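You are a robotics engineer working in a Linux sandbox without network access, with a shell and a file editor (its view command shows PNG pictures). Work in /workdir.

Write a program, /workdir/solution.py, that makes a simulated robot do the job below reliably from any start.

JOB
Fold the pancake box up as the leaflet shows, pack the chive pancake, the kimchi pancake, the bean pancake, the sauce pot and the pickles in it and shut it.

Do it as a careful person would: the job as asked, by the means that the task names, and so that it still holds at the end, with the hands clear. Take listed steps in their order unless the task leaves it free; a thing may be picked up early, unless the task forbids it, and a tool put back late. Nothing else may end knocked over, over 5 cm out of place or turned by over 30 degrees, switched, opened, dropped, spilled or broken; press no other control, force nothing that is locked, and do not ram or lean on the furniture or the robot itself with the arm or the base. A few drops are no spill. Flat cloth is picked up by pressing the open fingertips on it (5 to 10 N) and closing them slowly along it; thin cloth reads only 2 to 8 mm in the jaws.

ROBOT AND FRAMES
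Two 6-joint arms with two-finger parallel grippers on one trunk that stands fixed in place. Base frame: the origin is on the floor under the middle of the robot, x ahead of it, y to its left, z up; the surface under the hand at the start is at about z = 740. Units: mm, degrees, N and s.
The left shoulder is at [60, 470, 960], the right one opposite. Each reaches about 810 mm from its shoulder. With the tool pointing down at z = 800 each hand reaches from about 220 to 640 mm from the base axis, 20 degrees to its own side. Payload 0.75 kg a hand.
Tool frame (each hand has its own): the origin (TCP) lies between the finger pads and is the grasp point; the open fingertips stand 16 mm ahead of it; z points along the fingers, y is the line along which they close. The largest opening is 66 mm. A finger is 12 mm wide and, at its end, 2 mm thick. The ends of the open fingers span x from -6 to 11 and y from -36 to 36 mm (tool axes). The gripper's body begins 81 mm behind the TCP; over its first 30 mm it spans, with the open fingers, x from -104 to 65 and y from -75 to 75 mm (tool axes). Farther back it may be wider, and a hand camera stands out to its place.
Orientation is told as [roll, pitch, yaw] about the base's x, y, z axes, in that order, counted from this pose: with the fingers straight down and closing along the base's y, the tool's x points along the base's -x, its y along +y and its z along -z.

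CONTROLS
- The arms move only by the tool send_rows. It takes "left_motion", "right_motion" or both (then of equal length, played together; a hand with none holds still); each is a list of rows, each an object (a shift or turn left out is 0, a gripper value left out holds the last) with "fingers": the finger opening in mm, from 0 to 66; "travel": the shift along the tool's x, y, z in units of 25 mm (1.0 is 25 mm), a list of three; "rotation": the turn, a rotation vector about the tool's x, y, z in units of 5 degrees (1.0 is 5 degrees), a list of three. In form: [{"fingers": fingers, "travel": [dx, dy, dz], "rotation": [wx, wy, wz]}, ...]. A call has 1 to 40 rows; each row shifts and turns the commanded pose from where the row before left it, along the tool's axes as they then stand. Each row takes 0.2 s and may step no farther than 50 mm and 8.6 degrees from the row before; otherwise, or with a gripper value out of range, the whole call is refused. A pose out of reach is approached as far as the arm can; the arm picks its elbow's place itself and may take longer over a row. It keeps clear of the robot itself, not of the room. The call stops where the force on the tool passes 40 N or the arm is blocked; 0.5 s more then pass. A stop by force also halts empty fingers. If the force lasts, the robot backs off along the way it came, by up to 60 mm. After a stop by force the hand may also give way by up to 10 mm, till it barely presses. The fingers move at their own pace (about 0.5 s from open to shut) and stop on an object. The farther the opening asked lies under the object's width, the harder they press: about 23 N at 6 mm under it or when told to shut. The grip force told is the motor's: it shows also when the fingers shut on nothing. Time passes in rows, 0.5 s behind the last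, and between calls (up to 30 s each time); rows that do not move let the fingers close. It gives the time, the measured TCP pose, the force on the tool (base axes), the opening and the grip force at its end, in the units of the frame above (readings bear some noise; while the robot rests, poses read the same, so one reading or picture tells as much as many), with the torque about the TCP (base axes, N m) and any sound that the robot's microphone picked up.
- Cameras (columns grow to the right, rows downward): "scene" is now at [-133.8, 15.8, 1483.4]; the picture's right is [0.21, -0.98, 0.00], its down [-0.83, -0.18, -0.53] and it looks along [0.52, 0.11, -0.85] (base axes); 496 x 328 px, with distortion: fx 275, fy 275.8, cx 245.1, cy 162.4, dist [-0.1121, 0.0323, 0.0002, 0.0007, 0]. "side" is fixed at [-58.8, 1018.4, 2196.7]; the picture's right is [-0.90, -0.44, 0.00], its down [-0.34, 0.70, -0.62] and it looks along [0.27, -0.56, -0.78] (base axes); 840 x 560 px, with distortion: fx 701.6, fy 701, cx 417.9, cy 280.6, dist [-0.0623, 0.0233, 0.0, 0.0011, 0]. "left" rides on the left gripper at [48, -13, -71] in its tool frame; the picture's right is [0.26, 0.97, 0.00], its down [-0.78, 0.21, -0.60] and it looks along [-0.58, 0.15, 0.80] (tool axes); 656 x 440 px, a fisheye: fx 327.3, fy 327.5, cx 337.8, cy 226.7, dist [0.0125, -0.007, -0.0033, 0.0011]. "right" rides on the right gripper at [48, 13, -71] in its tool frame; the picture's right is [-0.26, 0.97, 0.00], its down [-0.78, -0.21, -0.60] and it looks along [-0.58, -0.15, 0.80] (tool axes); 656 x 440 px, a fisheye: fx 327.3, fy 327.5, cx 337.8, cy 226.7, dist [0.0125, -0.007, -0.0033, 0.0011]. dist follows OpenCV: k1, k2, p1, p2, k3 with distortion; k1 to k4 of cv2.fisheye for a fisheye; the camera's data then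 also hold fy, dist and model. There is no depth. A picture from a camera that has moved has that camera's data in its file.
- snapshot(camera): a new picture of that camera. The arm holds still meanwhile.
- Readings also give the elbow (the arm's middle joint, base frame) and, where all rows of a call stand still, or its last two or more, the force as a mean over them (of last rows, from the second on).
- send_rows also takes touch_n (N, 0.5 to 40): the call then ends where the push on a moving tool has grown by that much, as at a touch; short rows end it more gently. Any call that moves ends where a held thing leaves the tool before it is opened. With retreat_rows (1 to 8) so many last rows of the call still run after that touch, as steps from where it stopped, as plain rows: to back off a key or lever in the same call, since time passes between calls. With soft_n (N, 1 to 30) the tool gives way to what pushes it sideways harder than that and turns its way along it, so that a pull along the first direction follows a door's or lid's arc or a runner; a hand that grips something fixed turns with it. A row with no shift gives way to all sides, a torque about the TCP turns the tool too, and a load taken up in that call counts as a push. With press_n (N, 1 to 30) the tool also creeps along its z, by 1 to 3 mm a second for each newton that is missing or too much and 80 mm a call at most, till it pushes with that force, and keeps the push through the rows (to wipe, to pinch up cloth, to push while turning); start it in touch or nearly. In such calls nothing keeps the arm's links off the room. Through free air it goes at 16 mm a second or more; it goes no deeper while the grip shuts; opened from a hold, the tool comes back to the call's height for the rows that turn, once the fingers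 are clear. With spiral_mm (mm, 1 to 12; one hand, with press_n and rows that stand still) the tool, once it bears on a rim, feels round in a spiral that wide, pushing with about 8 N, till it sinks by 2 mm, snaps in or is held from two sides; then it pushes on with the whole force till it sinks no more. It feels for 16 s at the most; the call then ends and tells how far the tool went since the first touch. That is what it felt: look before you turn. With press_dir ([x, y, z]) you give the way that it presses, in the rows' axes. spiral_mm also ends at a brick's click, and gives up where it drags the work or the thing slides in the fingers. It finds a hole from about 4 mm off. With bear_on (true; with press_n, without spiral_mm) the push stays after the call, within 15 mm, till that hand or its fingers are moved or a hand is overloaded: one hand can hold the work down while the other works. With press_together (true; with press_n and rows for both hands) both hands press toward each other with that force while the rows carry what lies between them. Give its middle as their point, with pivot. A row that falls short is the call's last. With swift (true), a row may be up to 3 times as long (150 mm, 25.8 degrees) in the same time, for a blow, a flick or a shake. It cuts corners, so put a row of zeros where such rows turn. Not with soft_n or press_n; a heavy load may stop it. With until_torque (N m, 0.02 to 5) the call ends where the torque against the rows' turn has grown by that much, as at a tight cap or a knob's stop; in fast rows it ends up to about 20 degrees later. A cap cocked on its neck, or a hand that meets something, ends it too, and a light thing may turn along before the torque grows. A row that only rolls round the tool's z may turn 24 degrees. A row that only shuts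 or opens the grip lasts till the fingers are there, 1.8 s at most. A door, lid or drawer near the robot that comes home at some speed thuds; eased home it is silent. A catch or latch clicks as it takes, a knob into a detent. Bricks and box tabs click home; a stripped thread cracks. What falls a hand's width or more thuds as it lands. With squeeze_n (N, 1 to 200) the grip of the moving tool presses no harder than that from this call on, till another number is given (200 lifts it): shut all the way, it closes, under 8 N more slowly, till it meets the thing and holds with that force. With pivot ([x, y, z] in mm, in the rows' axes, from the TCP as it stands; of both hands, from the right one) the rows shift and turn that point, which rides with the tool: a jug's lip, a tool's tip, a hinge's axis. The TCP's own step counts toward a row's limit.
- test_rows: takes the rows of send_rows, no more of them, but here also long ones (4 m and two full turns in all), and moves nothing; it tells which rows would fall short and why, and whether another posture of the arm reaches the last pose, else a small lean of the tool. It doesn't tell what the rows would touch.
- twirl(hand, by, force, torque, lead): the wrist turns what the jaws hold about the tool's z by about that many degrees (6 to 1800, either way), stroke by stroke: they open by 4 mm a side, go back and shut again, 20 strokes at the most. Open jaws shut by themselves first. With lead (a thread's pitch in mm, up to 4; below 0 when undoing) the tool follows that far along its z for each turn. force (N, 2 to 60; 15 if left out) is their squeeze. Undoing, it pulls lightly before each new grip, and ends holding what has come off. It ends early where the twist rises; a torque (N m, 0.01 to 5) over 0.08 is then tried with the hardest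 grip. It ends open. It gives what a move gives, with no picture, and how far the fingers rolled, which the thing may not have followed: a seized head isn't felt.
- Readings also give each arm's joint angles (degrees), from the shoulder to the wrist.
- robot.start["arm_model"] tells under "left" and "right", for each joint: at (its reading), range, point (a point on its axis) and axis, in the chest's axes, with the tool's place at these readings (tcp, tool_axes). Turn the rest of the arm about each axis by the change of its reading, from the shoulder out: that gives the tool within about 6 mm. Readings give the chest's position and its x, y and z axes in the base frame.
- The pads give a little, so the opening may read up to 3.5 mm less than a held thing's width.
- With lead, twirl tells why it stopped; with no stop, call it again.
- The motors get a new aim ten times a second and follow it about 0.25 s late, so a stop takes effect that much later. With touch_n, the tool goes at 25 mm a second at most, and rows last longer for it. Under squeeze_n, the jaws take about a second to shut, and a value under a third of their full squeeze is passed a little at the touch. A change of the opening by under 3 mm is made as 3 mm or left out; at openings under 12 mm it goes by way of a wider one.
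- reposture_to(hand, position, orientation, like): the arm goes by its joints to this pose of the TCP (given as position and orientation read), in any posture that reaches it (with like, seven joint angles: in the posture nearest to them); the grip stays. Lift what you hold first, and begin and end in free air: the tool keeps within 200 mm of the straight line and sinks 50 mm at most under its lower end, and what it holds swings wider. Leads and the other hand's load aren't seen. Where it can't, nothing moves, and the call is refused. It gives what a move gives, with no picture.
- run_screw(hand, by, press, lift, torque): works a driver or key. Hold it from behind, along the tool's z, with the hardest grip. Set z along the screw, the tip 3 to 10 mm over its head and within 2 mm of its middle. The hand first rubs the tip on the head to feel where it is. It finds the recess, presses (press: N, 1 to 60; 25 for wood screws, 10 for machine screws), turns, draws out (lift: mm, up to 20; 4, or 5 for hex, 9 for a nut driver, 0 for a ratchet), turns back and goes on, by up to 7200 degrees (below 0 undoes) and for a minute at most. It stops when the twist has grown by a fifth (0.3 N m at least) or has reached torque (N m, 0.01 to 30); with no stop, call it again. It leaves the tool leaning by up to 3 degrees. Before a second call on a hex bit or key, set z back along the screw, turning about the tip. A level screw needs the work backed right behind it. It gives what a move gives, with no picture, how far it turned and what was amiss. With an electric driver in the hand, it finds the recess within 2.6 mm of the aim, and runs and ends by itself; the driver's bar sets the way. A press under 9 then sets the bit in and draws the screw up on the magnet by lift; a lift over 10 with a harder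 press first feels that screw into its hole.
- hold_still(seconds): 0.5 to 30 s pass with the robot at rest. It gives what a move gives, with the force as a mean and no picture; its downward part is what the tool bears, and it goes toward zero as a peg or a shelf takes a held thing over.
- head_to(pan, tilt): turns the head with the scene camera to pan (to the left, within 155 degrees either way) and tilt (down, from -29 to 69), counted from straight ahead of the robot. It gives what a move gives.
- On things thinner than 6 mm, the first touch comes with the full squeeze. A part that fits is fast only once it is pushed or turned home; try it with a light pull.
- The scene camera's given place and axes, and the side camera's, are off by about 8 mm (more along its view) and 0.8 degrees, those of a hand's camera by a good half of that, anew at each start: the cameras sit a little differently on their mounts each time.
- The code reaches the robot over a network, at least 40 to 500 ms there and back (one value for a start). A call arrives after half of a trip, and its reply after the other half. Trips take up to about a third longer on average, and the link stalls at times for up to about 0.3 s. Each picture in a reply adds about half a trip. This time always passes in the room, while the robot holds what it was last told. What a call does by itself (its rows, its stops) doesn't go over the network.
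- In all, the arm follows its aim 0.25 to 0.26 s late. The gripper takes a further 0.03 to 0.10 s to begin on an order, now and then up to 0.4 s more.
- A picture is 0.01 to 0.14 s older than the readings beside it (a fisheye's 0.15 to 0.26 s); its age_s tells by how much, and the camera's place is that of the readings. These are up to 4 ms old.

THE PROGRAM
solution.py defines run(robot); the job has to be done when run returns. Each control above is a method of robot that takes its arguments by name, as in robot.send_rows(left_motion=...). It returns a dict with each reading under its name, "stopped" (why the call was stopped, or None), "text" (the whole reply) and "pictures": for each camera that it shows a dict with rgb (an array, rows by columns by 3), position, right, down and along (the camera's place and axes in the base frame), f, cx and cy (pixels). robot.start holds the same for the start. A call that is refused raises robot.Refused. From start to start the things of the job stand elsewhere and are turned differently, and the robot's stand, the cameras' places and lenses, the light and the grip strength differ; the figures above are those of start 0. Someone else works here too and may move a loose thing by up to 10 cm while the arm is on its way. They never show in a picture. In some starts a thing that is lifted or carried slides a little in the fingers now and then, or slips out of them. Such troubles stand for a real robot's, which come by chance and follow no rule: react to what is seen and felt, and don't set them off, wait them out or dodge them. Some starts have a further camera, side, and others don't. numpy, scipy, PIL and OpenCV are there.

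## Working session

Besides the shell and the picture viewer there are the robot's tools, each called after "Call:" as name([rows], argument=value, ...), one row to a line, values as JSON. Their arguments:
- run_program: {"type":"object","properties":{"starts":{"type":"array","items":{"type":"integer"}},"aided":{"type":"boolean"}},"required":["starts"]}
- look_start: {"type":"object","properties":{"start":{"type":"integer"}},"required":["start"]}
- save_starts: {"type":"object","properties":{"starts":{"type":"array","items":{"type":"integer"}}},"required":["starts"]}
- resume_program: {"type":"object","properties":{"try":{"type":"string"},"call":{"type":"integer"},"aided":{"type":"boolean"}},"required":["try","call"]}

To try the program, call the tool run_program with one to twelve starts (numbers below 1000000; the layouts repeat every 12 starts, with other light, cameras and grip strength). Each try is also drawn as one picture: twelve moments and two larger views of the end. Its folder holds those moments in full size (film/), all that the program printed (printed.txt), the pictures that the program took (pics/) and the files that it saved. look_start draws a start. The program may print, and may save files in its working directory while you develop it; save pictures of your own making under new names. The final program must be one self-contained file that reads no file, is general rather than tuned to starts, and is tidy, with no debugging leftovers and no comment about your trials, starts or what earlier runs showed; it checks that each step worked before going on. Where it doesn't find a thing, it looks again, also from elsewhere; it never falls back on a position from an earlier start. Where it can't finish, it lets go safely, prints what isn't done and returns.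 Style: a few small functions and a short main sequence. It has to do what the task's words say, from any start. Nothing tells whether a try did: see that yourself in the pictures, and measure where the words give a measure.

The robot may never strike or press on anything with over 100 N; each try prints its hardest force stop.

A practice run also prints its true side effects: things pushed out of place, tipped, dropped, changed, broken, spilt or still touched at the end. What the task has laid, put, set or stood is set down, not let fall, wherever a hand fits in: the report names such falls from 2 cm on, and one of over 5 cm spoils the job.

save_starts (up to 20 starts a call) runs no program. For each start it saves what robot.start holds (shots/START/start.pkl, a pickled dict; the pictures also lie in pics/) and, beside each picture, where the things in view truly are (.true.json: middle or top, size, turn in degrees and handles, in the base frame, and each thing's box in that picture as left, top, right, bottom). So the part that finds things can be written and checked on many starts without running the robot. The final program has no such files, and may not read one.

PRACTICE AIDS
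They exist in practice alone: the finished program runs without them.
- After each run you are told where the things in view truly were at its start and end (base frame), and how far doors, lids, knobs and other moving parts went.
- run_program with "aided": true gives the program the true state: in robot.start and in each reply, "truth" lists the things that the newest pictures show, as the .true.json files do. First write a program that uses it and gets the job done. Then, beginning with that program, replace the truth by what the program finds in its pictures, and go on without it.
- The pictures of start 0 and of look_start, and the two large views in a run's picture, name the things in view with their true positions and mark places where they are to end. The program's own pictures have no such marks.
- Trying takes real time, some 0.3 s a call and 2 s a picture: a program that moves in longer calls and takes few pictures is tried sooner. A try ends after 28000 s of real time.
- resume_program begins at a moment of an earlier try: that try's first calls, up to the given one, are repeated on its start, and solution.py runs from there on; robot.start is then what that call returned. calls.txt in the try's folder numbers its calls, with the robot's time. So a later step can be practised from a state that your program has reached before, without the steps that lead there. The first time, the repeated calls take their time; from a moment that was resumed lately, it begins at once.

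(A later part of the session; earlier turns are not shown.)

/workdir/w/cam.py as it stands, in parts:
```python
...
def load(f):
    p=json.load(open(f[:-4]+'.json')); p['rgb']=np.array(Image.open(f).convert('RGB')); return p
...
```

```bash
cd /workdir/w && cat s2.py dev.py mk.py dry.sh lg.py v.py
```

```text
def hold(g, arm, at, slant=35, gap=36, force=18, yaw=None):
    if yaw is None: yaw = -90 if arm is g.back else 90
    axes = lean(Y if arm is g.back else -Y, slant) @ upright(yaw)
    p = pose([*at, 4 + 5 * sin(slant)], axes, gap)
    g.travel(arm, p.moved(10 * Z))
    g.go(arm, p, p.pushing(-force * Z), step=5)


def slide(g, arm, shift):
    p = g.aimed(arm); d = unit(shift)
    g.go(arm, p.pushing(4 * d - 10 * Z), p.moved(shift).pushing(4 * d - 10 * Z), p.moved(shift), step=8)
    g.say('slid', arm)
    g.frame = Frame(g.frame.world(shift), g.frame.axes[:, 1]); g.look()


def park(g, arm):
    s = 1 if arm is g.back else -1
    g.travel(arm, pose([-20, s * 200, 130], lean(s * Y, 15) @ upright(-s * 60), 66))


def warm(g):
    for z, x in ((150, 0), (220, -40), (130, 10), (200, 30)):
        g.play({a: g.line(a, [pose([x - 40, s * 250, z], upright(0), 66)], 30) for a, s in ((g.back, 1), (g.front, -1))})
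        for a in g.arms: a.learn()


def work(g, arm, *poses, step=3, **options):
    holder = g.other(arm); plan = g.line(arm, poses, step)
    return g.play({arm: plan, holder: [(holder.aim, holder.gap, holder.push * Z - .6 * t[2] * [1, 1, 0]) for t in plan]}, **options)


def insist(g, arm, most):
    for i in range(4):
        p = g.aimed(arm); t = unit(p.push); w = g.frame.axes @ t
        lag = (p.at - g.reached(arm).at) @ t
        more = min(lag / (w @ arm.compliance() @ w), most / 4, most - p.push @ t)
        if lag < 1 or more < .05: break
        work(g, arm, p.pushing(p.push + more * t))


def pry(g, arm, hinge, out, length, axes, force, upto, *names, push=0):
    low = 5 * abs(axes[2, 0]); push = push or 1.9 * force
    def fing(d, z, slope, f=(0, 0)):
        return pose(hinge + out * d + (z + low) * Z, lean(out, slope) @ axes, 66, out, -f[0] * out + f[1] * Z)
    r = length - 1
    g.travel(arm, fing(length + 6, 10, 10)); g.settle(arm)
    for attempt in range(3):
        work(g, arm, fing(length + 5, 0, 10, (0, -3)), fing(r, 0, 10, (.4 * push, -3)), fing(r, 0, 12, (push, -2)), step=2); g.say('in', arm, *names)
        work(g, arm, *[fing(r * cos(b), r * sin(b), 12 + b / 3, (push, force * min(b / 18, 1) - push * sin(b))) for b in np.linspace(0, upto, 7)[1:]], step=5, wait=3); g.say('lift', arm, *names)
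        work(g, arm, fing(r * cos(upto * .7), r * sin(upto * .7), 20, (push * .6, 0)), fing(r, r * sin(upto / 3), 20), fing(length + 6, r * sin(upto / 3), 20), step=5); g.say('rel', arm, *names)
        g.look()
        if not g.ang(names[0]) < 4 or type(g.robot).__name__ == 'Mock': break
    g.need(names[0], 4)


def side(g, arm, s, slant, name):
    hinge, out, axes = np.array([s * 101.5, 50, 0]), s * X, lean(Y, slant) @ upright(-90)
    pry(g, arm, hinge, out, 48.2, axes, 7, 36, name)
    def arc(a, f):
        e = np.array([48.2 * cos(a) + 1.5 * sin(a), 1.5 + 48.2 * sin(a) - 1.5 * cos(a)]); b = max(a, 62)
        d, z = e - min(np.interp(a, [30, 70], [8, 13]), e[1]) * np.array([cos(b), sin(b)]); r = np.interp(a, [30, 70], [6, 0]) * min(1, f / 2)
        return pose(hinge + out * d + (z + 5 * sin(slant)) * Z, lean(out, np.interp(a, [50, 110], [22, 8])) @ axes, np.interp(a, [20, 90], [60, 30]), out, -out * (f * sin(a) + r * cos(a)) + Z * (f * cos(a) - r * sin(a)))
    work(g, arm, arc(8, 0).moved(8 * out))
    work(g, arm, arc(8, 0), *[arc(a, np.interp(a, [4, 33, 135, 150], [0, 6.5, 6.5, 9])) for a in np.linspace(10, 150, 15)], step=6); g.say('arc', arm, name)
    insist(g, arm, 13)
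    g.call('hold_still', seconds=5); g.say('held', arm, name)
    work(g, arm, *[arc(a, 6.5 * max(0, (a - 88) / 56)) for a in np.linspace(140, 70, 8)], step=6); g.say('rel', arm, name, name[:-4] + 'frontear'); g.need(name, 60)
    park(g, arm)


def near_side(g):
    hold(g, g.front, (-35, 0), 36, 0, yaw=65)
    g.snap('scene')
    side(g, g.back, -1, 20, 'nearside')


def far_side(g):
    slide(g, g.front, -85 * X)
    hold(g, g.front, (35, 0), 36, 0, yaw=105); g.snap('scene'); g.look()
    side(g, g.back, 1, 38, 'farside')


def tilted(sy, inward, slant, yaw):
    return lean(X, inward) @ lean(sy * Y, slant) @ upright(-sy * yaw)


def hold_for(g, arm, path, xs, ys, gap=0, force=18):
    sy = 1 if arm is g.back else -1
    hands, card = swept(g.frame, g.other(arm), path), cKDTree(g.frame.world(walls(g.angles)))
    def make(x, y, inward, slant, yaw):
        axes = tilted(sy, inward, slant, yaw)
        return pose([x, y, 4 + 5 * abs(axes[2, 0])], axes, gap)
    v = best(lambda *v: slack(g.frame, arm, [make(*v)], hands, card), xs, ys, (-35, 0, 35), (0, 25, 50), (-20, 70, 180), tries=500)
    p = make(*v); print('   hold', f0(p.at), f0(v[2:]), 'slack', round(slack(g.frame, arm, [p], hands, card)))
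    g.travel(arm, p.moved(10 * Z)); g.settle(arm)
    g.go(arm, p, p.pushing(-force * Z), step=5)


def prop(g, arm, path, s, end):
    sy = 1 if arm is g.back else -1
    hands, card = swept(g.frame, g.other(arm), path), cKDTree(g.frame.world(walls(g.angles, [end + ' side'])))
    def make(y, inward, slant, yaw, gap=66):
        axes = tilted(sy, -s * inward, slant, yaw); span = 66 * abs(axes[:, 1]); z = 4 + 5 * abs(axes[2, 0])
        return pose([s * (98.5 + .14 * (z + span[2]) - span[0] - 5 * abs(axes[0, 0])), y, z], axes, gap, -s * X)
    v = best(lambda *v: slack(g.frame, arm, [make(*v)], hands, card), (-70, 30 * sy, 70), (22, 28, 38), (0, 25, 50), (65, 90, 115), tries=400)
    p = make(*v, 40); print('   hold', f0(p.at), f0(v[1:]), 'slack', round(slack(g.frame, arm, [make(*v)], hands, card)))
    g.travel(arm, p.moved(10 * Z)); g.settle(arm)
    g.go(arm, p, p.pushing(-14 * Z), make(*v).pushing(-14 * Z), step=3); g.say('prop', arm, end + 'side')
    return p.pushing(-14 * Z)


def ear(g, arm, s, name, tilt=80, first=-40):
    sy = 1 if arm is g.back else -1; end = name.split()[0]
    up = np.array([s * cos(tilt), 0, sin(tilt)]); inward = np.array([-s * sin(tilt), 0, cos(tilt)])
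    root = np.array([s * 101.5, sy * 93.3, 1.5]) + 46 * up
    def arc(a, f, axes):
        shaft = -axes[:, 2] * 18 / (-axes[:, 2] @ up)
        r = sy * Y * cos(a) + inward * sin(a); n = inward * cos(a) - sy * Y * sin(a)
        clear = max(9, 4 - shaft @ n)
        return pose(root + np.interp(a, [0, 60], [42, 36]) * r - clear * n - shaft + (shaft @ r) * r / 2, axes, 0, push=f * n)
    v = best(lambda *v: slack(g.frame, arm, [arc(a, 0, tilted(sy, *v)) for a in (-40, 60, 145)]), (-40, 0, 30), (0, 25, 40), (-20, 60, 120), tries=100)
    axes = tilted(sy, *v); print('   ear', f0(v))
    if first < 0: loose = prop(g, g.other(arm), [arc(a, 0, axes) for a in (-40, 60, 145)], s, end); g.look()
    n = name.replace(' ', '')
    g.travel(arm, arc(first, 0, axes), 75)
    work(g, arm, *[arc(a, 1.6 * np.clip((a + 20) / 30, 0, 1), axes) for a in np.linspace(first + 10, 160 if sy > 0 else 143, 15)], step=9); g.say('arc', arm, n, end + 'side')
    insist(g, arm, 4); g.call('hold_still', seconds=3)
    work(g, arm, *[arc(a, 1.6 * max(0, (a - 85) / 60), axes) for a in np.linspace(135, 70, 6)], step=9); g.say('rel', arm, n, end + 'side'); g.need(n, 60)
    if sy < 0:
        g.go(g.other(arm), loose, step=3)
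        shaft = -axes[:, 2] * 15 / -axes[2, 2]
        tap = pose([s * (103 + max(8 - s * shaft[0], 4)), -85 - shaft[1], 34], axes, 0, push=-2 * s * X); off = tap.moved(s * 22 * X).pushing([0, 0, 0])
        g.go(arm, arc(20, 0, axes), off); work(g, arm, tap); g.say('tap', arm, end + 'side'); work(g, arm, off); g.say('off', arm, n, end + 'side')
    g.angles[name] = 85; park(g, arm)


def back_ears(g):
    g.angles.update({'near side': 78, 'far side': 78})
    hold(g, g.front, (0, 10), 30, 50)
    slide(g, g.front, 35 * X)
    ear(g, g.back, 1, 'far back ear'); ear(g, g.back, -1, 'near back ear')


def front_ears(g):
    park(g, g.front); g.snap(g.front); g.look()
    ear(g, g.front, 1, 'far front ear'); ear(g, g.front, -1, 'near front ear'); g.snap(g.front)


def front_up(g):
    arm = g.front; N = ('frontwall', 'walltop', 'innerwall')
    hold_for(g, g.back, [pose([0, -80, z], lean(-X, 10) @ upright(0), 50) for z in (20, 50, 90)], (-20, 0, 20), (-20, 0, 70)); g.look()
    pry(g, arm, np.array([0, -96.5, 0]), -Y, 100.5, upright(0), 3.3, 36, *N)


def front_over(g):
    arm = g.front; N = ('frontwall', 'walltop', 'innerwall', 'nearfrontear', 'farfrontear')
    axes = lean(-X, 10) @ upright(0)
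    def arc(a, f):
        e = np.array([100.5 * cos(a) + 1.5 * sin(a), 1.5 + 100.5 * sin(a) - 1.5 * cos(a)]); b = max(a, 62)
        d, z = e - min(np.interp(a, [20, 70], [8, 13]), e[1]) * np.array([cos(b), sin(b)]); r = np.interp(a, [30, 70], [3, 0]) * min(1, f)
        return pose([0, -96.5 - d, z + 1], lean(-Y, np.interp(a, [50, 95], [22, 0])) @ axes, np.interp(a, [20, 90], [60, 30]), -Y, Y * (f * sin(a) + r * cos(a)) + Z * (f * cos(a) - r * sin(a)))
    work(g, arm, arc(4, 0).moved(-8 * Y))
    work(g, arm, arc(4, 0), arc(4, 1), *[arc(a, np.interp(a, [5, 35], [1, 3.3])) for a in np.linspace(10, 95, 12)], step=8, wait=8); g.say('up', arm, *N); g.need('frontwall', 70)
    work(g, arm, *[arc(a, np.interp(a, [50, 95], [0, 3.3])) for a in np.linspace(90, 35, 6)], step=8); g.say('rel', arm, *N, 'nearside', 'farside')


def front_roll(g):
    arm = g.front; N = ('frontwall', 'walltop', 'innerwall', 'nearfrontear', 'farfrontear')
    axes = lean(-X, 10) @ upright(0); g.look()
    def arc(a, f):
        return pose([0, -96.5 - 86 * cos(a) - 4 * sin(a), 1.5 + 86 * sin(a) - 4 * cos(a)], lean(-Y, np.interp(a, [60, 95], [25, 0])) @ axes, np.interp(a, [40, 95], [0, 30]), Y, f * np.array([0, sin(a), cos(a)]))
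    def over(a, f):
        n = np.array([0, cos(a), -sin(a)]); e = np.array([0, -96.5 + 6.5 * sin(a / 2), 49.7 + 6.5 * cos(a / 2)]) + 34 * np.array([0, sin(a), cos(a)]) - 2 * n
        return pose(e + Z - np.interp(a, [20, 90], [5, 0]) * Y, axes, np.interp(a, [20, 70], [30, 46]) if a < 90 else e[1] + np.interp(a, [90, 130], [104, 99]), Y, f * n * np.interp(a, [110, 160], [1, 0]))
    g.travel(arm, arc(42, 0).moved(-25 * Y), 100)
    work(g, arm, *[arc(a, np.interp(a, [45, 90], [0, 3])) for a in np.linspace(42, 90, 6)], step=8); g.say('up', arm, *N)
    work(g, arm, *[over(b, min(7, 3 + b / 20)) for b in range(30, 141, 10)], step=5); g.say('over', arm, *N)
    work(g, arm, pose([0, -85, 20], axes, 28), pose([0, -85, 7], axes, 28, push=-5 * Z), step=3); g.say('down', arm, *N)
    work(g, arm, pose([0, -93.3, 7], axes, 8), pose([0, -93.3, 7], axes, 0), step=2, wait=5); g.say('shut', arm, *N); g.snap(g.back)
    work(g, arm, pose([0, -93.3, 4], axes, 0, push=-6 * Z), step=2, wait=5); g.say('press', arm, *N)
    work(g, arm, pose([0, -93.3, 8], axes, 22), wait=5); g.say('open', arm, *N)
    park(g, arm); g.say('off', arm, *N); g.snap(g.back); g.snap(g.front)


def front_press(g):
    arm = g.front; N = ('frontwall', 'walltop', 'innerwall')
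    g.angles.update({'front': 90, 'top': 90, 'inner': 90, 'near side': 90, 'far side': 90})
    p = pose([0, -93.3, 54], lean(-X, 10) @ upright(0), 0)
    g.travel(arm, p.moved(8 * Z)); g.settle(arm)
    for f in (10, 20, 30):
        g.go(arm, p.pushing(-f * Z), step=3, wait=3); g.say(f'press{f}', arm, *N)
    park(g, arm); g.say('off', arm, *N); park(g, g.back)


def ears_more(g):
    hold(g, g.front, (0, -30), 30, 30); slide(g, g.front, np.array([10, -20, 0]))
    ear(g, g.back, 1, 'far back ear', 89, 55); ear(g, g.back, -1, 'near back ear', 89, 55)


def back_up(g):
    arm = g.back; N = ('backwall', 'lid', 'lidflap'); L = 271.5; g.look()
    axes = upright(0)
    pry(g, arm, np.array([0, 96.5, 0]), Y, L, axes, 1.2, 36, *N, push=7)
    def arc(a, f):
        return pose([0, 96.5 + (L - 24) * cos(a), 2 + (L - 24) * sin(a)], lean(Y, np.interp(a, [40, 95], [48, 36])) @ axes, 66, Y)
    work(g, arm, arc(1, 0).moved(30 * Y), arc(1, 0), step=8)
    work(g, arm, *[arc(a, 0) for a in np.linspace(3, 103, 14)], step=14, wait=15); g.snap('scene'); g.say('up', arm, *N)
    work(g, arm, *[arc(a, 0) for a in np.linspace(95, 38, 8)], step=14)
    p = g.aimed(arm); g.go(arm, p.moved(-50 * p.axes[:, 2])); g.snap('scene'); g.say('rel', arm, *N); g.need('backwall', 30)
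    g.angles['back'] = 47


def twist(g, name, spots, betas, most, sink=0):
    arm = g.back; n = name.replace(' ', 'lid').replace('flap', 'lidflap'); g.look()
    def grip(a, x, beta, flip, gap=0):
        angles = {**g.angles, name: a, 'back': g.angles['back'] - sink * np.clip((a - 60) / (most - 60), 0, 1)}
        z = rot(Z, beta) @ -Y; y = Z if flip > 0 else -Z; at = np.array([x, spots[1], 1.5])
        points = folded(name, np.array([at, at + np.cross(y, z), at + y, at + z]), angles)
        return pose(points[0], (points[1:] - points[0]).T, gap)
    score = lambda *v: slack(g.frame, arm, [(p := grip(0, *v, 60)).moved(-50 * p.axes[:, 2])] + [grip(a, *v) for a in np.linspace(0, most, 6)], hands, card)
    hands = swept(g.frame, g.front, [g.aimed(g.front)])
    card = None if sink else cKDTree(g.frame.world(folded('flap', np.linspace([-81, 368, 1.5], [81, 368, 1.5], 20), g.angles)))
    v = max((best(score, spots[0], betas, (f, f, f), tries=80) for f in (-1, 1)), key=lambda v: score(*v)); print('   ear', name, f0(v), round(score(*v)))
    p = grip(0, *v, 60); off = p.moved(-50 * p.axes[:, 2])
    g.travel(arm, off, 320); g.go(arm, p); g.settle(arm)
    g.go(arm, grip(0, *v), wait=4); g.say('grip', arm, n, 'lid', 'backwall')
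    g.go(arm, *[grip(a, *v) for a in np.linspace(0, most, 15)[1:]], wait=20); g.snap('side'); g.snap(arm); g.say('twist', arm, n, 'lid', 'backwall')
    g.go(arm, *[grip(a, *v) for a in np.linspace(most, 78, 7)[1:]])
    p = grip(78, *v, 24); g.go(arm, p, wait=3); g.go(arm, p.moved(-45 * p.axes[:, 2])); g.snap(arm); g.say('rel', arm, n, 'lid', 'backwall')
    g.angles[name] = 78


def wings(g):
    twist(g, 'far wing', ((124,) * 3, 290), (-30, 0, 20), 148)
    twist(g, 'near wing', ((-124,) * 3, 290), (-20, 0, 30), 148)


def flap(g):
    twist(g, 'flap', ((-60, -30, 0), 342), (0, 20, 60), 138, 22)
    g.travel(g.back, pose([-50, 250, 260], upright(0), 66), 260); g.snap('scene'); g.say('end', None, 'lidflap', 'lid', 'backwall', 'farlidwing', 'nearlidwing')


def on_lid(a, x, inward, yaw, slant):
    angles = {'back': min(a - 6, 90), 'lid': max(6, a - 90)}
    at = folded('lid', np.array([x, 144.7 + 115, -2]), angles)
    return pose(at, tilted(1, inward, np.interp(a, [40, 90, 150], [82, 60, slant]), yaw), 0)


def lid_down(g):
    arm = g.back; N = ('lid', 'backwall', 'lidflap', 'farlidwing', 'nearlidwing'); g.look()
    p = pose([0, -94, 54], tilted(-1, -5, 45, 20), 0)
    g.travel(g.front, p.moved(8 * Z)); g.settle(g.front); g.go(g.front, p.pushing(-10 * Z), step=3)
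    score = lambda *v: slack(g.frame, arm, [on_lid(38, *v).moved(40 * Y)] + [on_lid(a, *v) for a in np.linspace(38, 180, 9)])
    g.v = v = best(score, (-40, 0, 40), (-30, -10, 20), (-60, 0, 60), (20, 30, 45), tries=100); print('   ear', f0(v), round(score(*v)))
    g.travel(arm, on_lid(38, *v).moved(60 * Y), 300)
    g.go(arm, *[on_lid(a, *v) for a in np.linspace(38, 135, 12)], step=8); g.snap('side'); g.say('half', arm, *N)
< truncated lines 259-266 >
..., pose([0, -120, 76], axes)); g.go(arm, pose([0, -84, 76], axes, push=3 * Y), step=4); g.snap('side'); g.say('push', arm, *N)
    g.play({arm: g.line(arm, [pose([0, -84, 58], axes, push=3 * Y)], 3), g.back: g.line(g.back, [on_lid(a, *g.v) for a in (167, 172, 177)], 3)}); g.say('in', arm, *N)
    g.go(arm, pose([0, -115, 70], axes)); g.snap(arm); g.say('away', arm, *N)
    p = pose([0, -78, 52], tilted(-1, -5, 40, 0), 0)
    g.go(arm, p.moved(25 * Z - 30 * Y), p.moved(25 * Z), p.pushing(-5 * Z), step=5); g.say('press', arm, *N)
    g.go(arm, p.pushing(-15 * Z), step=5); g.say('press', arm, *N)
    g.play({a: g.line(a, [g.aimed(a).above(80)], 10) for a in g.arms})
    park(g, arm); park(g, g.back); g.snap(arm); g.snap('side'); g.snap(g.back); g.say('end', arm, *N)


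STEPS = [warm, near_side, far_side, back_ears, front_ears, front_up, front_over, front_roll, front_press, ears_more, back_up, wings, flap, lid_down, tuck]


import pickle, base64
from scipy.spatial import cKDTree
np.set_printoptions(precision=1,suppress=True,linewidth=190)
SHORT=lambda n:n.replace('pancake box','').strip().replace(' ','') or 'box'
OFF={394:0,439:2,477:4}
OFFS=[[0.48, -0.19, 0.18, -0.84, 1.03, 1.8], [-0.83, -0.21, 0.03, 2.61, 1.14, -2.19], [1.5, -0.31, 0.42, -3.61, -0.39, 1.38], [-0.83, -0.45, 0.01, 2.7, -0.47, -0.24], [0.1, 0.27, -0.56, -0.19, 0.15, -2.71], [0.86, -0.03, -0.12, -1.98, -0.46, -0.89]]
SHIFT={394:(3.3,-.6),439:(-1.6,-.7),477:(-.6,.3)}
def _cub(x,y,z,d=9):
    g=np.stack(np.meshgrid(*[np.linspace(a,b,int(abs(b-a)/d)+2) for a,b in(x,y,z)],indexing='ij'),-1); m=np.ones(g.shape[:3],bool); m[1:-1,1:-1,1:-1]=0; return g[m]
BODY=np.r_[_cub((-20,20),(-77,77),(-100,-73)),_cub((20,67),(-30,30),(-93,-72)),_cub((-110,-40),(-22,22),(-138,-92)),_cub((-38,25),(-35,35),(-225,-100))]
def fingers(gap):
    out=[]
    for z in np.linspace(16.4,-73,24):
        x0=np.interp(-z,[-16.4,50,73],[-1,-26,-20]); x1=np.interp(-z,[-16.4,35,50,73],[9.3,20,29,20]); y0=(16.4-z)*.088; y1=np.interp(-z,[-16.4,10,35,57],[2,13,22,26])
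        for x in np.linspace(x0,x1,7):
            out+=[(x,s*(gap/2+y0),z) for s in(1,-1)]+[(4+(x-4)*.4,s*(gap/2+y1),z) for s in(1,-1)]
    return np.array(out)
def cloud(arm,q,gap,links=True):
    t,R=arm.forward(q); tcp=t-R@TIP; w=tcp-HAND*R[:,2]; e=arm.shoulder+UPPER*(rot(Z,q[0])@rot(Y,q[1]+CRANK))[:,2]
    F=rot(Z,q[0])@rot(Y,q[1]+q[2])
    return np.r_[BODY@R.T+tcp,_cub((-28,28),(-32,32),(0,300),15)@F.T+e],fingers(gap)@R.T+tcp
def f0(v): return ','.join(f'{x:.0f}' for x in np.round(v)+0.)
class Dev(Rig):
    def __init__(s,robot):
        super().__init__(robot); s.truth={}; s.fresh=set(); s.log=[]; s.n=0; s.worst={}; s.note(robot.start); s.tag=''
    def __getstate__(s): return {k:v for k,v in s.__dict__.items() if k not in('robot','log')}
    def note(s,r):
        if 'truth' in r: s.fresh=set()
        for t in r.get('truth',[]):
            n=SHORT(t['name'])
            if n=='box': s.tsense=np.sign(cos(t['yaw']))
            s.truth[n]=t; s.fresh.add(n)
        if 't' in r: s.t=r['t']
        s.log.append({**{k:v for k,v in r.items() if k!='pictures'},'n':s.n,'aim':[a.aim for a in s.arms],'q':[a.joints+a.offsets for a in s.arms]})
        for l in r.get('text','').split('\n'):
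            if l and not l.startswith(('t:','left','right','chest','head','stopped','taken')) and 'picture' not in l and s.n>6: print('   ',s.n,l)
    def call(s,control,**k):
        if (type(s.robot).__name__=='Mock'): s.robot.rig=s
        r=super().call(control,**k); s.n+=1; s.note(r)
        if r.get('stopped'): print('  STOP',s.n,r['stopped'][:90])
        return r
    def low(s,key,v,lim):
        if v<lim: s.worst[key]=min(v,s.worst.get(key,1e9))
    def play(s,plans,wait=1,**k):
        if (type(s.robot).__name__=='Mock'):
          for i in range(max(map(len,plans.values()))):
            cl=[]
            for a in s.arms:
                q,gap,_=plans[a][min(i,len(plans[a])-1)] if a in plans else (a.aim,a.gap,0)
                b,f=cloud(a,q,gap); c=np.r_[b,f]; cl.append(c); n='B' if a is s.back else 'F'
                if a not in plans: continue
                s.low(n+'reach',600-np.linalg.norm(a.wrist(*a.forward(q))),15); s.low(n+'q2',70-q[1],4); s.low(n+'q4',175-abs(q[3]),15); s.low(n+'q5',min(126-q[4],q[4]+105),6); s.low(n+'q6',175-abs(q[5]),10); s.low(n+'sing',abs(q[4]),6)
                s.low(n+'table',b[:,2].min()-740,15); s.low(n+'plat',np.hypot(np.maximum(c[:,0]-175,0),np.maximum(c[:,2]-833,0)).min(),45)
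                s.low(n+'card',cKDTree(s.frame.world(walls(s.angles))).query(b)[0].min(),10)
                s.low(n+'leaf',np.min(np.where((abs(c[:,1])<330)&(c[:,2]<1020),615+(c[:,2]-740)*.4-c[:,0],99)),10)
            s.low('hands',cKDTree(cl[0]).query(cl[1],distance_upper_bound=40)[0].min(),25)
        return super().play(plans,wait,**k)
    def home(s):
        s.key=int(s.truth['box']['centre'][0]); k=OFF.get(s.key)
        for i,a in enumerate(s.arms):
            if k is not None: a.offsets=np.array(OFFS[k+i])
            p=np.array([330,400*(1-2*i),980.])
            s.call('reposture_to',hand=a.name,position=p.tolist(),orientation=[0,0,0],like=s.robot.start[a.name+'_joint angles']); a.rebase(); a.command=(p,DOWN)
        s.call('head_to',pan=0,tilt=52); s.snap('scene'); s.look()
    def trueframe(s):
        b=s.truth['box']; return Frame(np.array(b['centre'][:2])+SHIFT.get(s.key,(0,0)),rot(Z,b['yaw'])@Y)
    def look(s):
        if not (type(s.robot).__name__=='Mock') or s.n<6: s.frame=s.trueframe()
    def snap(s,c): return s.call('snapshot',camera=getattr(c,'name',c))
    def ang(s,n):
        for a,b in(('far','right' if s.tsense>0 else 'left'),('near','left' if s.tsense>0 else 'right')): n=n.replace(a,b)
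        return s.truth[n]['now'] if n in s.fresh else np.nan
    def say(s,tag,arm=None,*names):
        f=s.trueframe(); o=[f'{s.n} {tag}']
        if arm: a,r=s.aimed(arm),s.reached(arm); o+=['at',f0(r.at),'e',f0(r.at-a.at),'P',f0(a.push),'F',f0(arm.force@s.frame.axes),f'g{arm.opening:.0f}']
        o+=['box',f0([*s.frame.local(f.origin)[:2],atan(*(f.axes[:,0]@s.frame.axes)[1::-1]),s.truth['box']['tilt']])]+[f'{n}={s.ang(n):.3g}' for n in names]
        if s.worst: o+=['!!']+[f'{k}:{v:.0f}' for k,v in s.worst.items()]
        s.worst={}; print(*o)
    def need(s,n,v):
        if s.ang(n)<v and type(s.robot).__name__!='Mock': raise StopIteration
    def mark(s,name):
        s.say('== '+name); pickle.dump((s.n,{**s.__getstate__(),'arms':[a.__dict__ for a in s.arms],'frame':s.frame.__dict__}),open(f'ck_{name}.pkl','wb'))
def run(robot):
    g=Dev(robot); todo=STEPS
    if RESUME:
        name,blob=RESUME; d=pickle.loads(base64.b64decode(blob))[1]
        for a,v in zip(g.arms,d.pop('arms')): a.__dict__.update(v)
        g.frame.__dict__.update(d.pop('frame')); g.__dict__.update(d); todo=STEPS[[f.__name__ for f in STEPS].index(name)+1:]
    else: g.home()
    try:
        for f in todo:
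            f(g); g.mark(f.__name__)
            if f.__name__==UNTIL: break
    except StopIteration: print('ABORT')
    finally: pickle.dump(g.log,open('log.pkl','wb'))
# mk.py steps.py [resume=run:name] [until=name] [dry=7,0]
import sys,base64,glob,pickle,os
a=dict(x.split('=') for x in sys.argv[2:]); res=None
if 'resume' in a:
    r,n=a['resume'].split(':'); f=glob.glob(f'/workdir/runs/{r}*/ck_{n}.pkl')[0]; res=(n,base64.b64encode(open(f,'rb').read())); print('resume',f.split('/')[-2],'call',pickle.load(open(f,'rb'))[0])
src=''.join(open(f).read() for f in ['core.py','rig.py','room.py',*sys.argv[1].split('+'),'dev.py'])+f'\nRESUME={res!r}\nUNTIL={a.get("until")!r}\n'
open('../solution.py','w').write(src)
if 'dry' in a:
    sys.path.insert(0,'/workdir'); import solution as S, numpy as np, json
    os.makedirs('/tmp/dry',exist_ok=True); os.chdir('/tmp/dry')
    class Mock:
        rig=None
        class Refused(Exception): pass
        def __init__(s,i):
            s.start=pickle.load(open(f'/workdir/shots/{i}/start.pkl','rb')); s.start['truth']=json.load(open(f'/workdir/shots/{i}/pics/000_scene.true.json'))['things']; s.r={k:v for k,v in s.start.items() if k not in('pictures','text')}; s.r['stopped']=None
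        def put(s,a,q,gap):
            t,R=a.forward(q); s.r.update({a.name+'_position':t-R@S.TIP,a.name+'_orientation':S.Rotation.from_matrix(R@S.DOWN).as_euler('xyz',degrees=True),a.name+'_joint angles':np.insert(q*a.signs,2,0),a.name+'_opening':gap})
        def send_rows(s,**k):
            for a in s.rig.arms:
                s.put(a,a.aim-a.offsets,a.gap)
                for r in k.get(a.name+'_motion',[]):
                    s.r['t']+=.2
                    if np.linalg.norm(r['travel'])>2 or np.linalg.norm(r['rotation'])>1.72: print('REFUSED',s.rig.n,np.linalg.norm(r['travel'])*25,np.linalg.norm(r['rotation'])*5)
            return dict(s.r)
        def reposture_to(s,hand,position,orientation,like):
            a=s.rig.arms[hand=='right']; s.put(a,a.inverse(position+S.DOWN@S.TIP,S.DOWN,a.joints),66); return dict(s.r)
        def __getattr__(s,n): return lambda **k:dict(s.r)
    for i in eval('np.r_['+a['dry']+']'): print('--- start',i); S.run(Mock(i))
python3 mk.py "$@" | grep -E '!!|REF|---|resume|Error|line|hold|ear ' | sed 's/ e 0,0,0.*!!/ !!/'
import pickle,sys,glob
L=pickle.load(open(sorted(glob.glob(f'/workdir/runs/{sys.argv[1].strip("-")}*'))[-1]+'/log.pkl','rb'))
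last=None
for r in L:
    d={t['name'].replace('pancake box ','').replace(' ',''):t.get('now') for t in r.get('truth',[])}
    v=[d.get(n) for n in sys.argv[2:]]
    if v!=last: print(r['n'],r.get('t'),*v,end=' | ')
    last=v
import sys,glob
from cam import *
# v.py run idx,idx,... [cols] [scale]
d=sorted(glob.glob('/workdir/runs/'+(sys.argv[1] if sys.argv[1]!='-' else '')+'*'))[-1]
fs=[f for f in sorted(glob.glob(d+'/pics/*.png'),key=lambda f:int(f.split('/')[-1].split('_')[0])) if '/000_' not in f]
sel=eval('np.r_['+sys.argv[2]+']') if len(sys.argv)>2 and sys.argv[2]!='all' else range(len(fs))
print(len(fs),[fs[i].split('/')[-1] for i in sel])
def im(f):
    a=load(f)['rgb']
    if 'side' in f: return cv2.resize(a[140:420,210:630],(656,440),interpolation=cv2.INTER_CUBIC)
    if 'scene' in f: return cv2.resize(a[80:244,125:371],(656,440),interpolation=cv2.INTER_CUBIC)
    return a[::-1,::-1]
sheet([im(fs[i]) for i in sel],int(sys.argv[3]) if len(sys.argv)>3 else 3,scale=float(sys.argv[4]) if len(sys.argv)>4 else .75)
```

```bash
cd /workdir/w && sed -n 255,275p s2.py; python3 lg.py 033 lid lidflap backwall rightlidwing leftlidwing; cat ../runs/033_start7/printed.txt | head -60
```

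```text
    score = lambda *v: slack(g.frame, arm, [on_lid(38, *v).moved(40 * Y)] + [on_lid(a, *v) for a in np.linspace(38, 180, 9)])
    g.v = v = best(score, (-40, 0, 40), (-30, -10, 20), (-60, 0, 60), (20, 30, 45), tries=100); print('   ear', f0(v), round(score(*v)))
    g.travel(arm, on_lid(38, *v).moved(60 * Y), 300)
    g.go(arm, *[on_lid(a, *v) for a in np.linspace(38, 135, 12)], step=8); g.snap('side'); g.say('half', arm, *N)
    g.go(g.front, p.moved(10 * Z), p.moved(20 * Z - 35 * Y))
    g.go(arm, *[on_lid(a, *v) for a in np.linspace(140, 162, 4)], step=5); g.snap(g.front); g.say('low', arm, *N)


def tuck(g):
    arm = g.front; N = ('lid', 'backwall', 'lidflap', 'farlidwing', 'nearlidwing'); g.look()
    axes = tilted(-1, -5, 55, 0)
    g.go(arm, pose([0, -120, 76], axes)); g.go(arm, pose([0, -84, 76], axes, push=3 * Y), step=4); g.snap('side'); g.say('push', arm, *N)
    g.play({arm: g.line(arm, [pose([0, -84, 58], axes, push=3 * Y)], 3), g.back: g.line(g.back, [on_lid(a, *g.v) for a in (167, 172, 177)], 3)}); g.say('in', arm, *N)
    g.go(arm, pose([0, -115, 70], axes)); g.snap(arm); g.say('away', arm, *N)
    p = pose([0, -78, 52], tilted(-1, -5, 40, 0), 0)
    g.go(arm, p.moved(25 * Z - 30 * Y), p.moved(25 * Z), p.pushing(-5 * Z), step=5); g.say('press', arm, *N)
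    g.go(arm, p.pushing(-15 * Z), step=5); g.say('press', arm, *N)
    g.play({a: g.line(a, [g.aimed(a).above(80)], 10) for a in g.arms})
    park(g, arm); park(g, g.back); g.snap(arm); g.snap('side'); g.snap(g.back); g.say('end', arm, *N)


0 494.7 None 1.2 None None None | 194 497.5 None None 35.1 None None | 197 509.8 None 1.2 None 0.0 None | 198 511.2 7.8 1.2 None 0.0 None | 202 516.4 7.3 1.2 None 0.3 None | 203 525.0 -16.2 -17.8 None 127.3 None | 204 527.2 -16.3 -17.7 None 127.5 None | 206 None None -17.7 None 127.5 None | 207 530.8 None -8.0 None 77.6 None | 208 532.4 -4.4 None None 73.6 None | 209 533.8 None None None 73.6 None | 210 None None -8.0 None 73.6 None | 211 536.9 None -8.0 30.7 None None | 213 549.0 -4.4 None 30.7 None None | 214 551.4 None None 30.7 None 0.0 | 215 552.8 None -8.0 None None 0.0 | 217 554.8 -4.4 None None None 0.0 | 218 555.8 None -8.0 None None 0.0 | 220 566.4 -4.4 -8.0 None None 0.0 | 223 None -4.4 None None None 0.0 | 224 572.1 None None None None 0.0 | 228 578.1 None None 30.7 None None | 230 587.8 None -8.0 None None None | 231 589.2 -4.4 -8.0 None None None | 236 602.8 -4.4 -8.0 None None 0.0 | 239 None -4.4 -8.0 None 73.5 0.0 | 240 608.5 -4.4 -8.0 None None None | 242 612.0 None -8.0 27.8 None None | 243 None None -8.0 None None None | 244 613.7 None None 27.8 None None | 248 627.1 -4.4 -8.0 None None None | 249 628.5 None -8.0 None None None | 254 635.0 None None 27.8 None None | 255 643.7 None -8.0 None None None | 257 647.8 -4.6 -8.0 None 73.5 0.0 | 258 656.4 -9.7 -45.8 None 73.5 0.0 | 259 658.6 109.0 -58.6 None 67.8 0.0 | 261 660.7 109.0 -58.6 None 64.6 0.0 | 262 663.9 128.8 -76.5 None None 0.0 | 263 None 128.8 -76.6 None None 0.0 | 264 665.7 129.1 -76.7 None None 0.0 | 265 668.3 129.5 -76.7 None None 0.0 | 267 671.9 133.3 -88.6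 None None 0.0 | 268 673.1 133.2 -88.7 None None -0.1 | 270 677.2 133.1 -88.9 None None -0.1 | 271 678.8 133.1 -89.0 None None -0.1 | 272 680.8 132.0 -85.9 None None -0.1 | 274 685.4 131.9 -85.9 None None -0.1 | 275 686.8 113.7 -54.9 None None -0.1 | 276 691.8 101.3 -47.8 None None -0.1 | 278 None 101.3 -47.9 None None -0.1 |    ear far wing 124,0,1 15
202 grip at 123,228,143 e -1,0,0 P 0,0,0 F 0,-1,0 g2 box 0,0,0,0 farlidwing=0.3 lid=7.3 backwall=nan
206 twist at 91,230,143 e 17,12,-10 P 0,0,0 F 11,-5,-11 g4 box 2,-2,-1,1 farlidwing=128 lid=nan backwall=nan
210 rel at 101,238,197 e -2,-1,3 P 0,0,0 F 6,-5,-2 g24 box 0,0,0,0 farlidwing=73.6 lid=nan backwall=nan
   ear near wing -124,0,-1 15
219 grip at -122,228,143 e 2,-1,0 P 0,0,0 F 1,-1,1 g0 box 0,0,0,0 nearlidwing=0 lid=nan backwall=nan
223 twist at -73,217,154 e 1,-1,1 P 0,0,0 F 0,-2,1 g0 box 0,0,0,0 nearlidwing=0 lid=-4.4 backwall=nan
227 rel at -102,240,197 e 0,0,3 P 0,0,0 F 1,-4,-4 g24 box 0,0,0,0 nearlidwing=0 lid=nan backwall=nan
227 == wings box 0,0,0,0
   ear flap -10,28,1 8
235 grip at -7,265,184 e 3,1,2 P 0,0,0 F -2,4,0 g0 box 0,0,0,0 lidflap=-8 lid=-4.4 backwall=nan
239 twist at -6,295,105 e 5,2,2 P 0,0,0 F -2,7,2 g0 box 0,0,0,0 lidflap=-8 lid=-4.4 backwall=nan
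243 rel at -26,244,205 e 5,2,2 P 0,0,0 F -1,9,-2 g24 box 0,0,0,0 lidflap=-8 lid=nan backwall=nan
246 end box 0,0,0,0 lidflap=nan lid=nan backwall=27.8 farlidwing=nan nearlidwing=nan
246 == flap box 0,0,0,0
   ear -9,-11,-11,29 -1
260 half at -4,14,156 e 5,-3,22 P 0,0,0 F -1,5,5 g0 box 8,-10,8,19 lid=109 backwall=nan lidflap=-58.6 farlidwing=67.8 nearlidwing=0
263 low at -6,-18,114 e 3,-7,25 P 0,0,0 F -2,10,6 g0 box -3,13,6,0 lid=129 backwall=nan lidflap=-76.6 farlidwing=nan nearlidwing=0
263 == lid_down box -3,13,6,0
266 push at -2,-76,76 e -2,8,0 P 0,3,0 F 11,-1,-5 g0 box 0,0,0,0 lid=130 backwall=nan lidflap=-76.7 farlidwing=nan nearlidwing=0
267 in at 0,-76,61 e 0,8,3 P 0,3,0 F -8,-1,2 g0 box 0,11,5,0 lid=133 backwall=nan lidflap=-88.6 farlidwing=nan nearlidwing=0
269 away at 1,-116,68 e 1,-1,-2 P 0,0,0 F 1,1,-4 g0 box 0,11,5,0 lid=133 backwall=nan lidflap=-88.7 farlidwing=nan nearlidwing=-0.1
270 press at -3,-80,53 e -3,-2,1 P 0,0,-5 F -3,-3,11 g0 box 0,11,5,0 lid=133 backwall=nan lidflap=-88.9 farlidwing=nan nearlidwing=-0.1
271 press at -3,-80,52 e -3,-2,0 P 0,0,-15 F -3,-1,23 g0 box 0,11,5,0 lid=133 backwall=nan lidflap=-89 farlidwing=nan nearlidwing=-0.1
279 end at -14,-199,140 e 6,1,10 P 0,0,0 F 6,-1,-3 g66 box 34,208,-17,0 lid=101 backwall=nan lidflap=-47.9 farlidwing=nan nearlidwing=-0.1
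279 == tuck box 34,208,-17,0
```

```bash
cd /workdir/w && ls ../start0/pics ../shots/7/pics; python3 - <<'E'
import json
for t in json.load(open('../shots/7/pics/000_scene.true.json'))['things']: print({k:v for k,v in t.items() if k!='box'})
E
```

```text
../shots/7/pics:
000_left.json
000_left.png
000_left.true.json
000_right.json
000_right.png
000_right.true.json
000_scene.json
000_scene.png
000_scene.true.json
000_side.json
000_side.png
000_side.true.json

../start0/pics:
000_left.json
000_left.png
000_right.json
000_right.png
000_scene.json
000_scene.png
000_side.json
000_side.png
{'name': 'pancake box', 'centre': [477.0, -37.0, 741.0], 'size': [203.0, 193.0, 3.0], 'yaw': 20.0, 'tilt': 0, 'foot_top_z': [740.0, 743.0]}
{'name': 'chive pancake', 'centre': [349.0, 373.0, 748.0], 'size': [100.0, 50.0, 17.0], 'yaw': -29.0, 'tilt': 0, 'foot_top_z': [740.0, 757.0]}
{'name': 'pancake box inside', 'top': [476.0, -35.0, 743.0], 'size': [176.0, 156.0], 'yaw': 20.0}
{'name': 'kimchi pancake', 'centre': [580.0, 500.0, 748.0], 'size': [100.0, 50.0, 17.0], 'yaw': -153.0, 'tilt': 0, 'foot_top_z': [740.0, 757.0]}
{'name': 'bean pancake', 'centre': [636.0, 223.0, 748.0], 'size': [56.0, 56.0, 17.0], 'yaw': -170.0, 'tilt': 0, 'foot_top_z': [740.0, 757.0]}
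{'name': 'sauce pot', 'centre': [712.0, -292.0, 752.0], 'size': [51.0, 51.0, 25.0], 'yaw': 151.0, 'tilt': 0, 'foot_top_z': [740.0, 765.0]}
{'name': 'pickles', 'centre': [528.0, -303.0, 752.0], 'size': [51.0, 51.0, 25.0], 'yaw': 162.0, 'tilt': 0, 'foot_top_z': [740.0, 765.0]}
{'name': 'pancake box lid flap', 'centre': [356.0, 289.0, 741.0], 'handles': [[352.0, 301.0, 741.0]], 'moves': 'turns', 'axis': [0.94, 0.35, 0.0], 'pivot': [363.0, 271.0, 741.0], 'now': 0.0, 'shut_open': [90.0, 0.0]}
{'name': 'pancake box lid', 'centre': [395.0, 185.0, 741.0], 'moves': 'turns', 'axis': [0.94, 0.35, 0.0], 'pivot': [426.0, 99.0, 741.0], 'now': 0.0, 'shut_open': [90.0, 0.0]}
{'name': 'pancake box right lid wing', 'centre': [502.0, 228.0, 741.0], 'handles': [[511.0, 243.0, 741.0]], 'moves': 'turns', 'axis': [0.35, -0.94, 0.0], 'pivot': [486.0, 219.0, 741.0], 'now': 0.0, 'shut_open': [90.0, 0.0]}
{'name': 'pancake box left lid wing', 'centre': [285.0, 148.0, 741.0], 'handles': [[269.0, 153.0, 741.0]], 'moves': 'turns', 'axis': [-0.35, 0.94, 0.0], 'pivot': [304.0, 151.0, 741.0], 'now': 0.0, 'shut_open': [90.0, 0.0]}
{'name': 'pancake box back wall', 'centre': [435.0, 77.0, 741.0], 'moves': 'turns', 'axis': [0.94, 0.35, 0.0], 'pivot': [443.0, 54.0, 741.0], 'now': -0.0, 'shut_open': [90.0, 0.0]}
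{'name': 'pancake box left side', 'centre': [359.0, -80.0, 741.0], 'moves': 'turns', 'axis': [-0.35, 0.94, 0.0], 'pivot': [381.0, -72.0, 741.0], 'now': 0.0, 'shut_open': [90.0, 0.0]}
{'name': 'pancake box right back ear', 'centre': [553.0, 120.0, 741.0], 'handles': [[542.0, 137.0, 741.0]], 'moves': 'turns', 'axis': [0.94, 0.35, 0.0], 'pivot': [563.0, 95.0, 741.0], 'now': 0.0, 'shut_open': [90.0, 0.0]}
{'name': 'pancake box left back ear', 'centre': [317.0, 32.0, 741.0], 'handles': [[319.0, 55.0, 741.0]], 'moves': 'turns', 'axis': [0.94, 0.35, 0.0], 'pivot': [326.0, 7.0, 741.0], 'now': 0.0, 'shut_open': [90.0, 0.0]}
{'name': 'pancake box left front ear', 'centre': [401.0, -195.0, 741.0], 'handles': [[418.0, -213.0, 741.0]], 'moves': 'turns', 'axis': [-0.94, -0.35, 0.0], 'pivot': [391.0, -168.0, 741.0], 'now': -0.0, 'shut_open': [90.0, 0.0]}
```

```bash
cd /workdir/w && ls; ls ../runs | head -60; ls ../runs/033_start7 ../runs/033_start7/film; ls ../runs/002*/pics ../runs/003*/pics ../runs/004*/pics | head -80
```

```text
Q.pkl
a.png
all.png
b.png
base.py
cal.pkl
cam.py
core.py
dev.py
dry.sh
e1.py
e2.py
e3.py
e4.py
e5.py
e6.py
e7.py
e8.py
e9.py
fing.py
fit0.py
fit1.py
fit2.py
fit3.py
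fit4.py
he.npy
left_mount.npy
lg.py
lib0.py
mk.py
prof.py
rig.py
right_mount.npy
room.py
s1.py
s2.py
v.py
002_start0
003_start0
004_start0
005_start0
005_start6
005_start7
006_start6
007_start6
008_start0
009_start0
010_start0
011_start0
012_start7
013_start7
014_start7
015_start7
016_start7
017_start7
018_start7
019_start7
020_start7
021_start7
022_start7
023_start7
024_start7
025_start7
026_start7
027_start7
028_start7
029_start7
030_start7
031_start7
032_start7
033_start7
../runs/033_start7:
calls.txt
ck_flap.pkl
ck_lid_down.pkl
ck_tuck.pkl
ck_wings.pkl
film
film.png
log.pkl
pics
printed.txt
solution.py

../runs/033_start7/film:
00_399s.png
01_421s.png
02_444s.png
03_473s.png
04_495s.png
05_525s.png
06_586s.png
07_621s.png
08_621s.png
09_656s.png
10_692s.png
11_692s.png
../runs/002_start0/pics:
000_left.json
000_left.png
000_right.json
000_right.png
000_scene.json
000_scene.png
000_side.json
000_side.png
002_right.json
002_right.png
004_right.json
004_right.png
007_right.json
007_right.png
009_right.json
009_right.png
011_right.json
011_right.png
014_right.json
014_right.png
016_right.json
016_right.png
018_right.json
018_right.png
021_right.json
021_right.png
023_right.json
023_right.png
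026_right.json
026_right.png
028_right.json
028_right.png
030_right.json
030_right.png
033_right.json
033_right.png
037_left.json
037_left.png
038_scene.json
038_scene.png

../runs/003_start0/pics:
000_left.json
000_left.png
000_right.json
000_right.png
000_scene.json
000_scene.png
000_side.json
000_side.png
005_left.json
005_left.png
007_left.json
007_left.png
010_left.json
010_left.png
012_left.json
012_left.png
014_left.json
014_left.png
017_right.json
017_right.png
020_right.json
020_right.png
022_left.json
022_left.png
026_right.json
026_right.png
029_left.json
029_left.png
031_left.json
031_left.png
034_left.json
034_left.png
036_left.json
036_left.png
037_right.json
037_right.png
041_left.json
```

```bash
cd /workdir/w && python3 v.py 002 all 5 0.45
```

```text
16 ['002_right.png', '004_right.png', '007_right.png', '009_right.png', '011_right.png', '014_right.png', '016_right.png', '018_right.png', '021_right.png', '023_right.png', '026_right.png', '028_right.png', '030_right.png', '033_right.png', '037_left.png', '038_scene.png']
```

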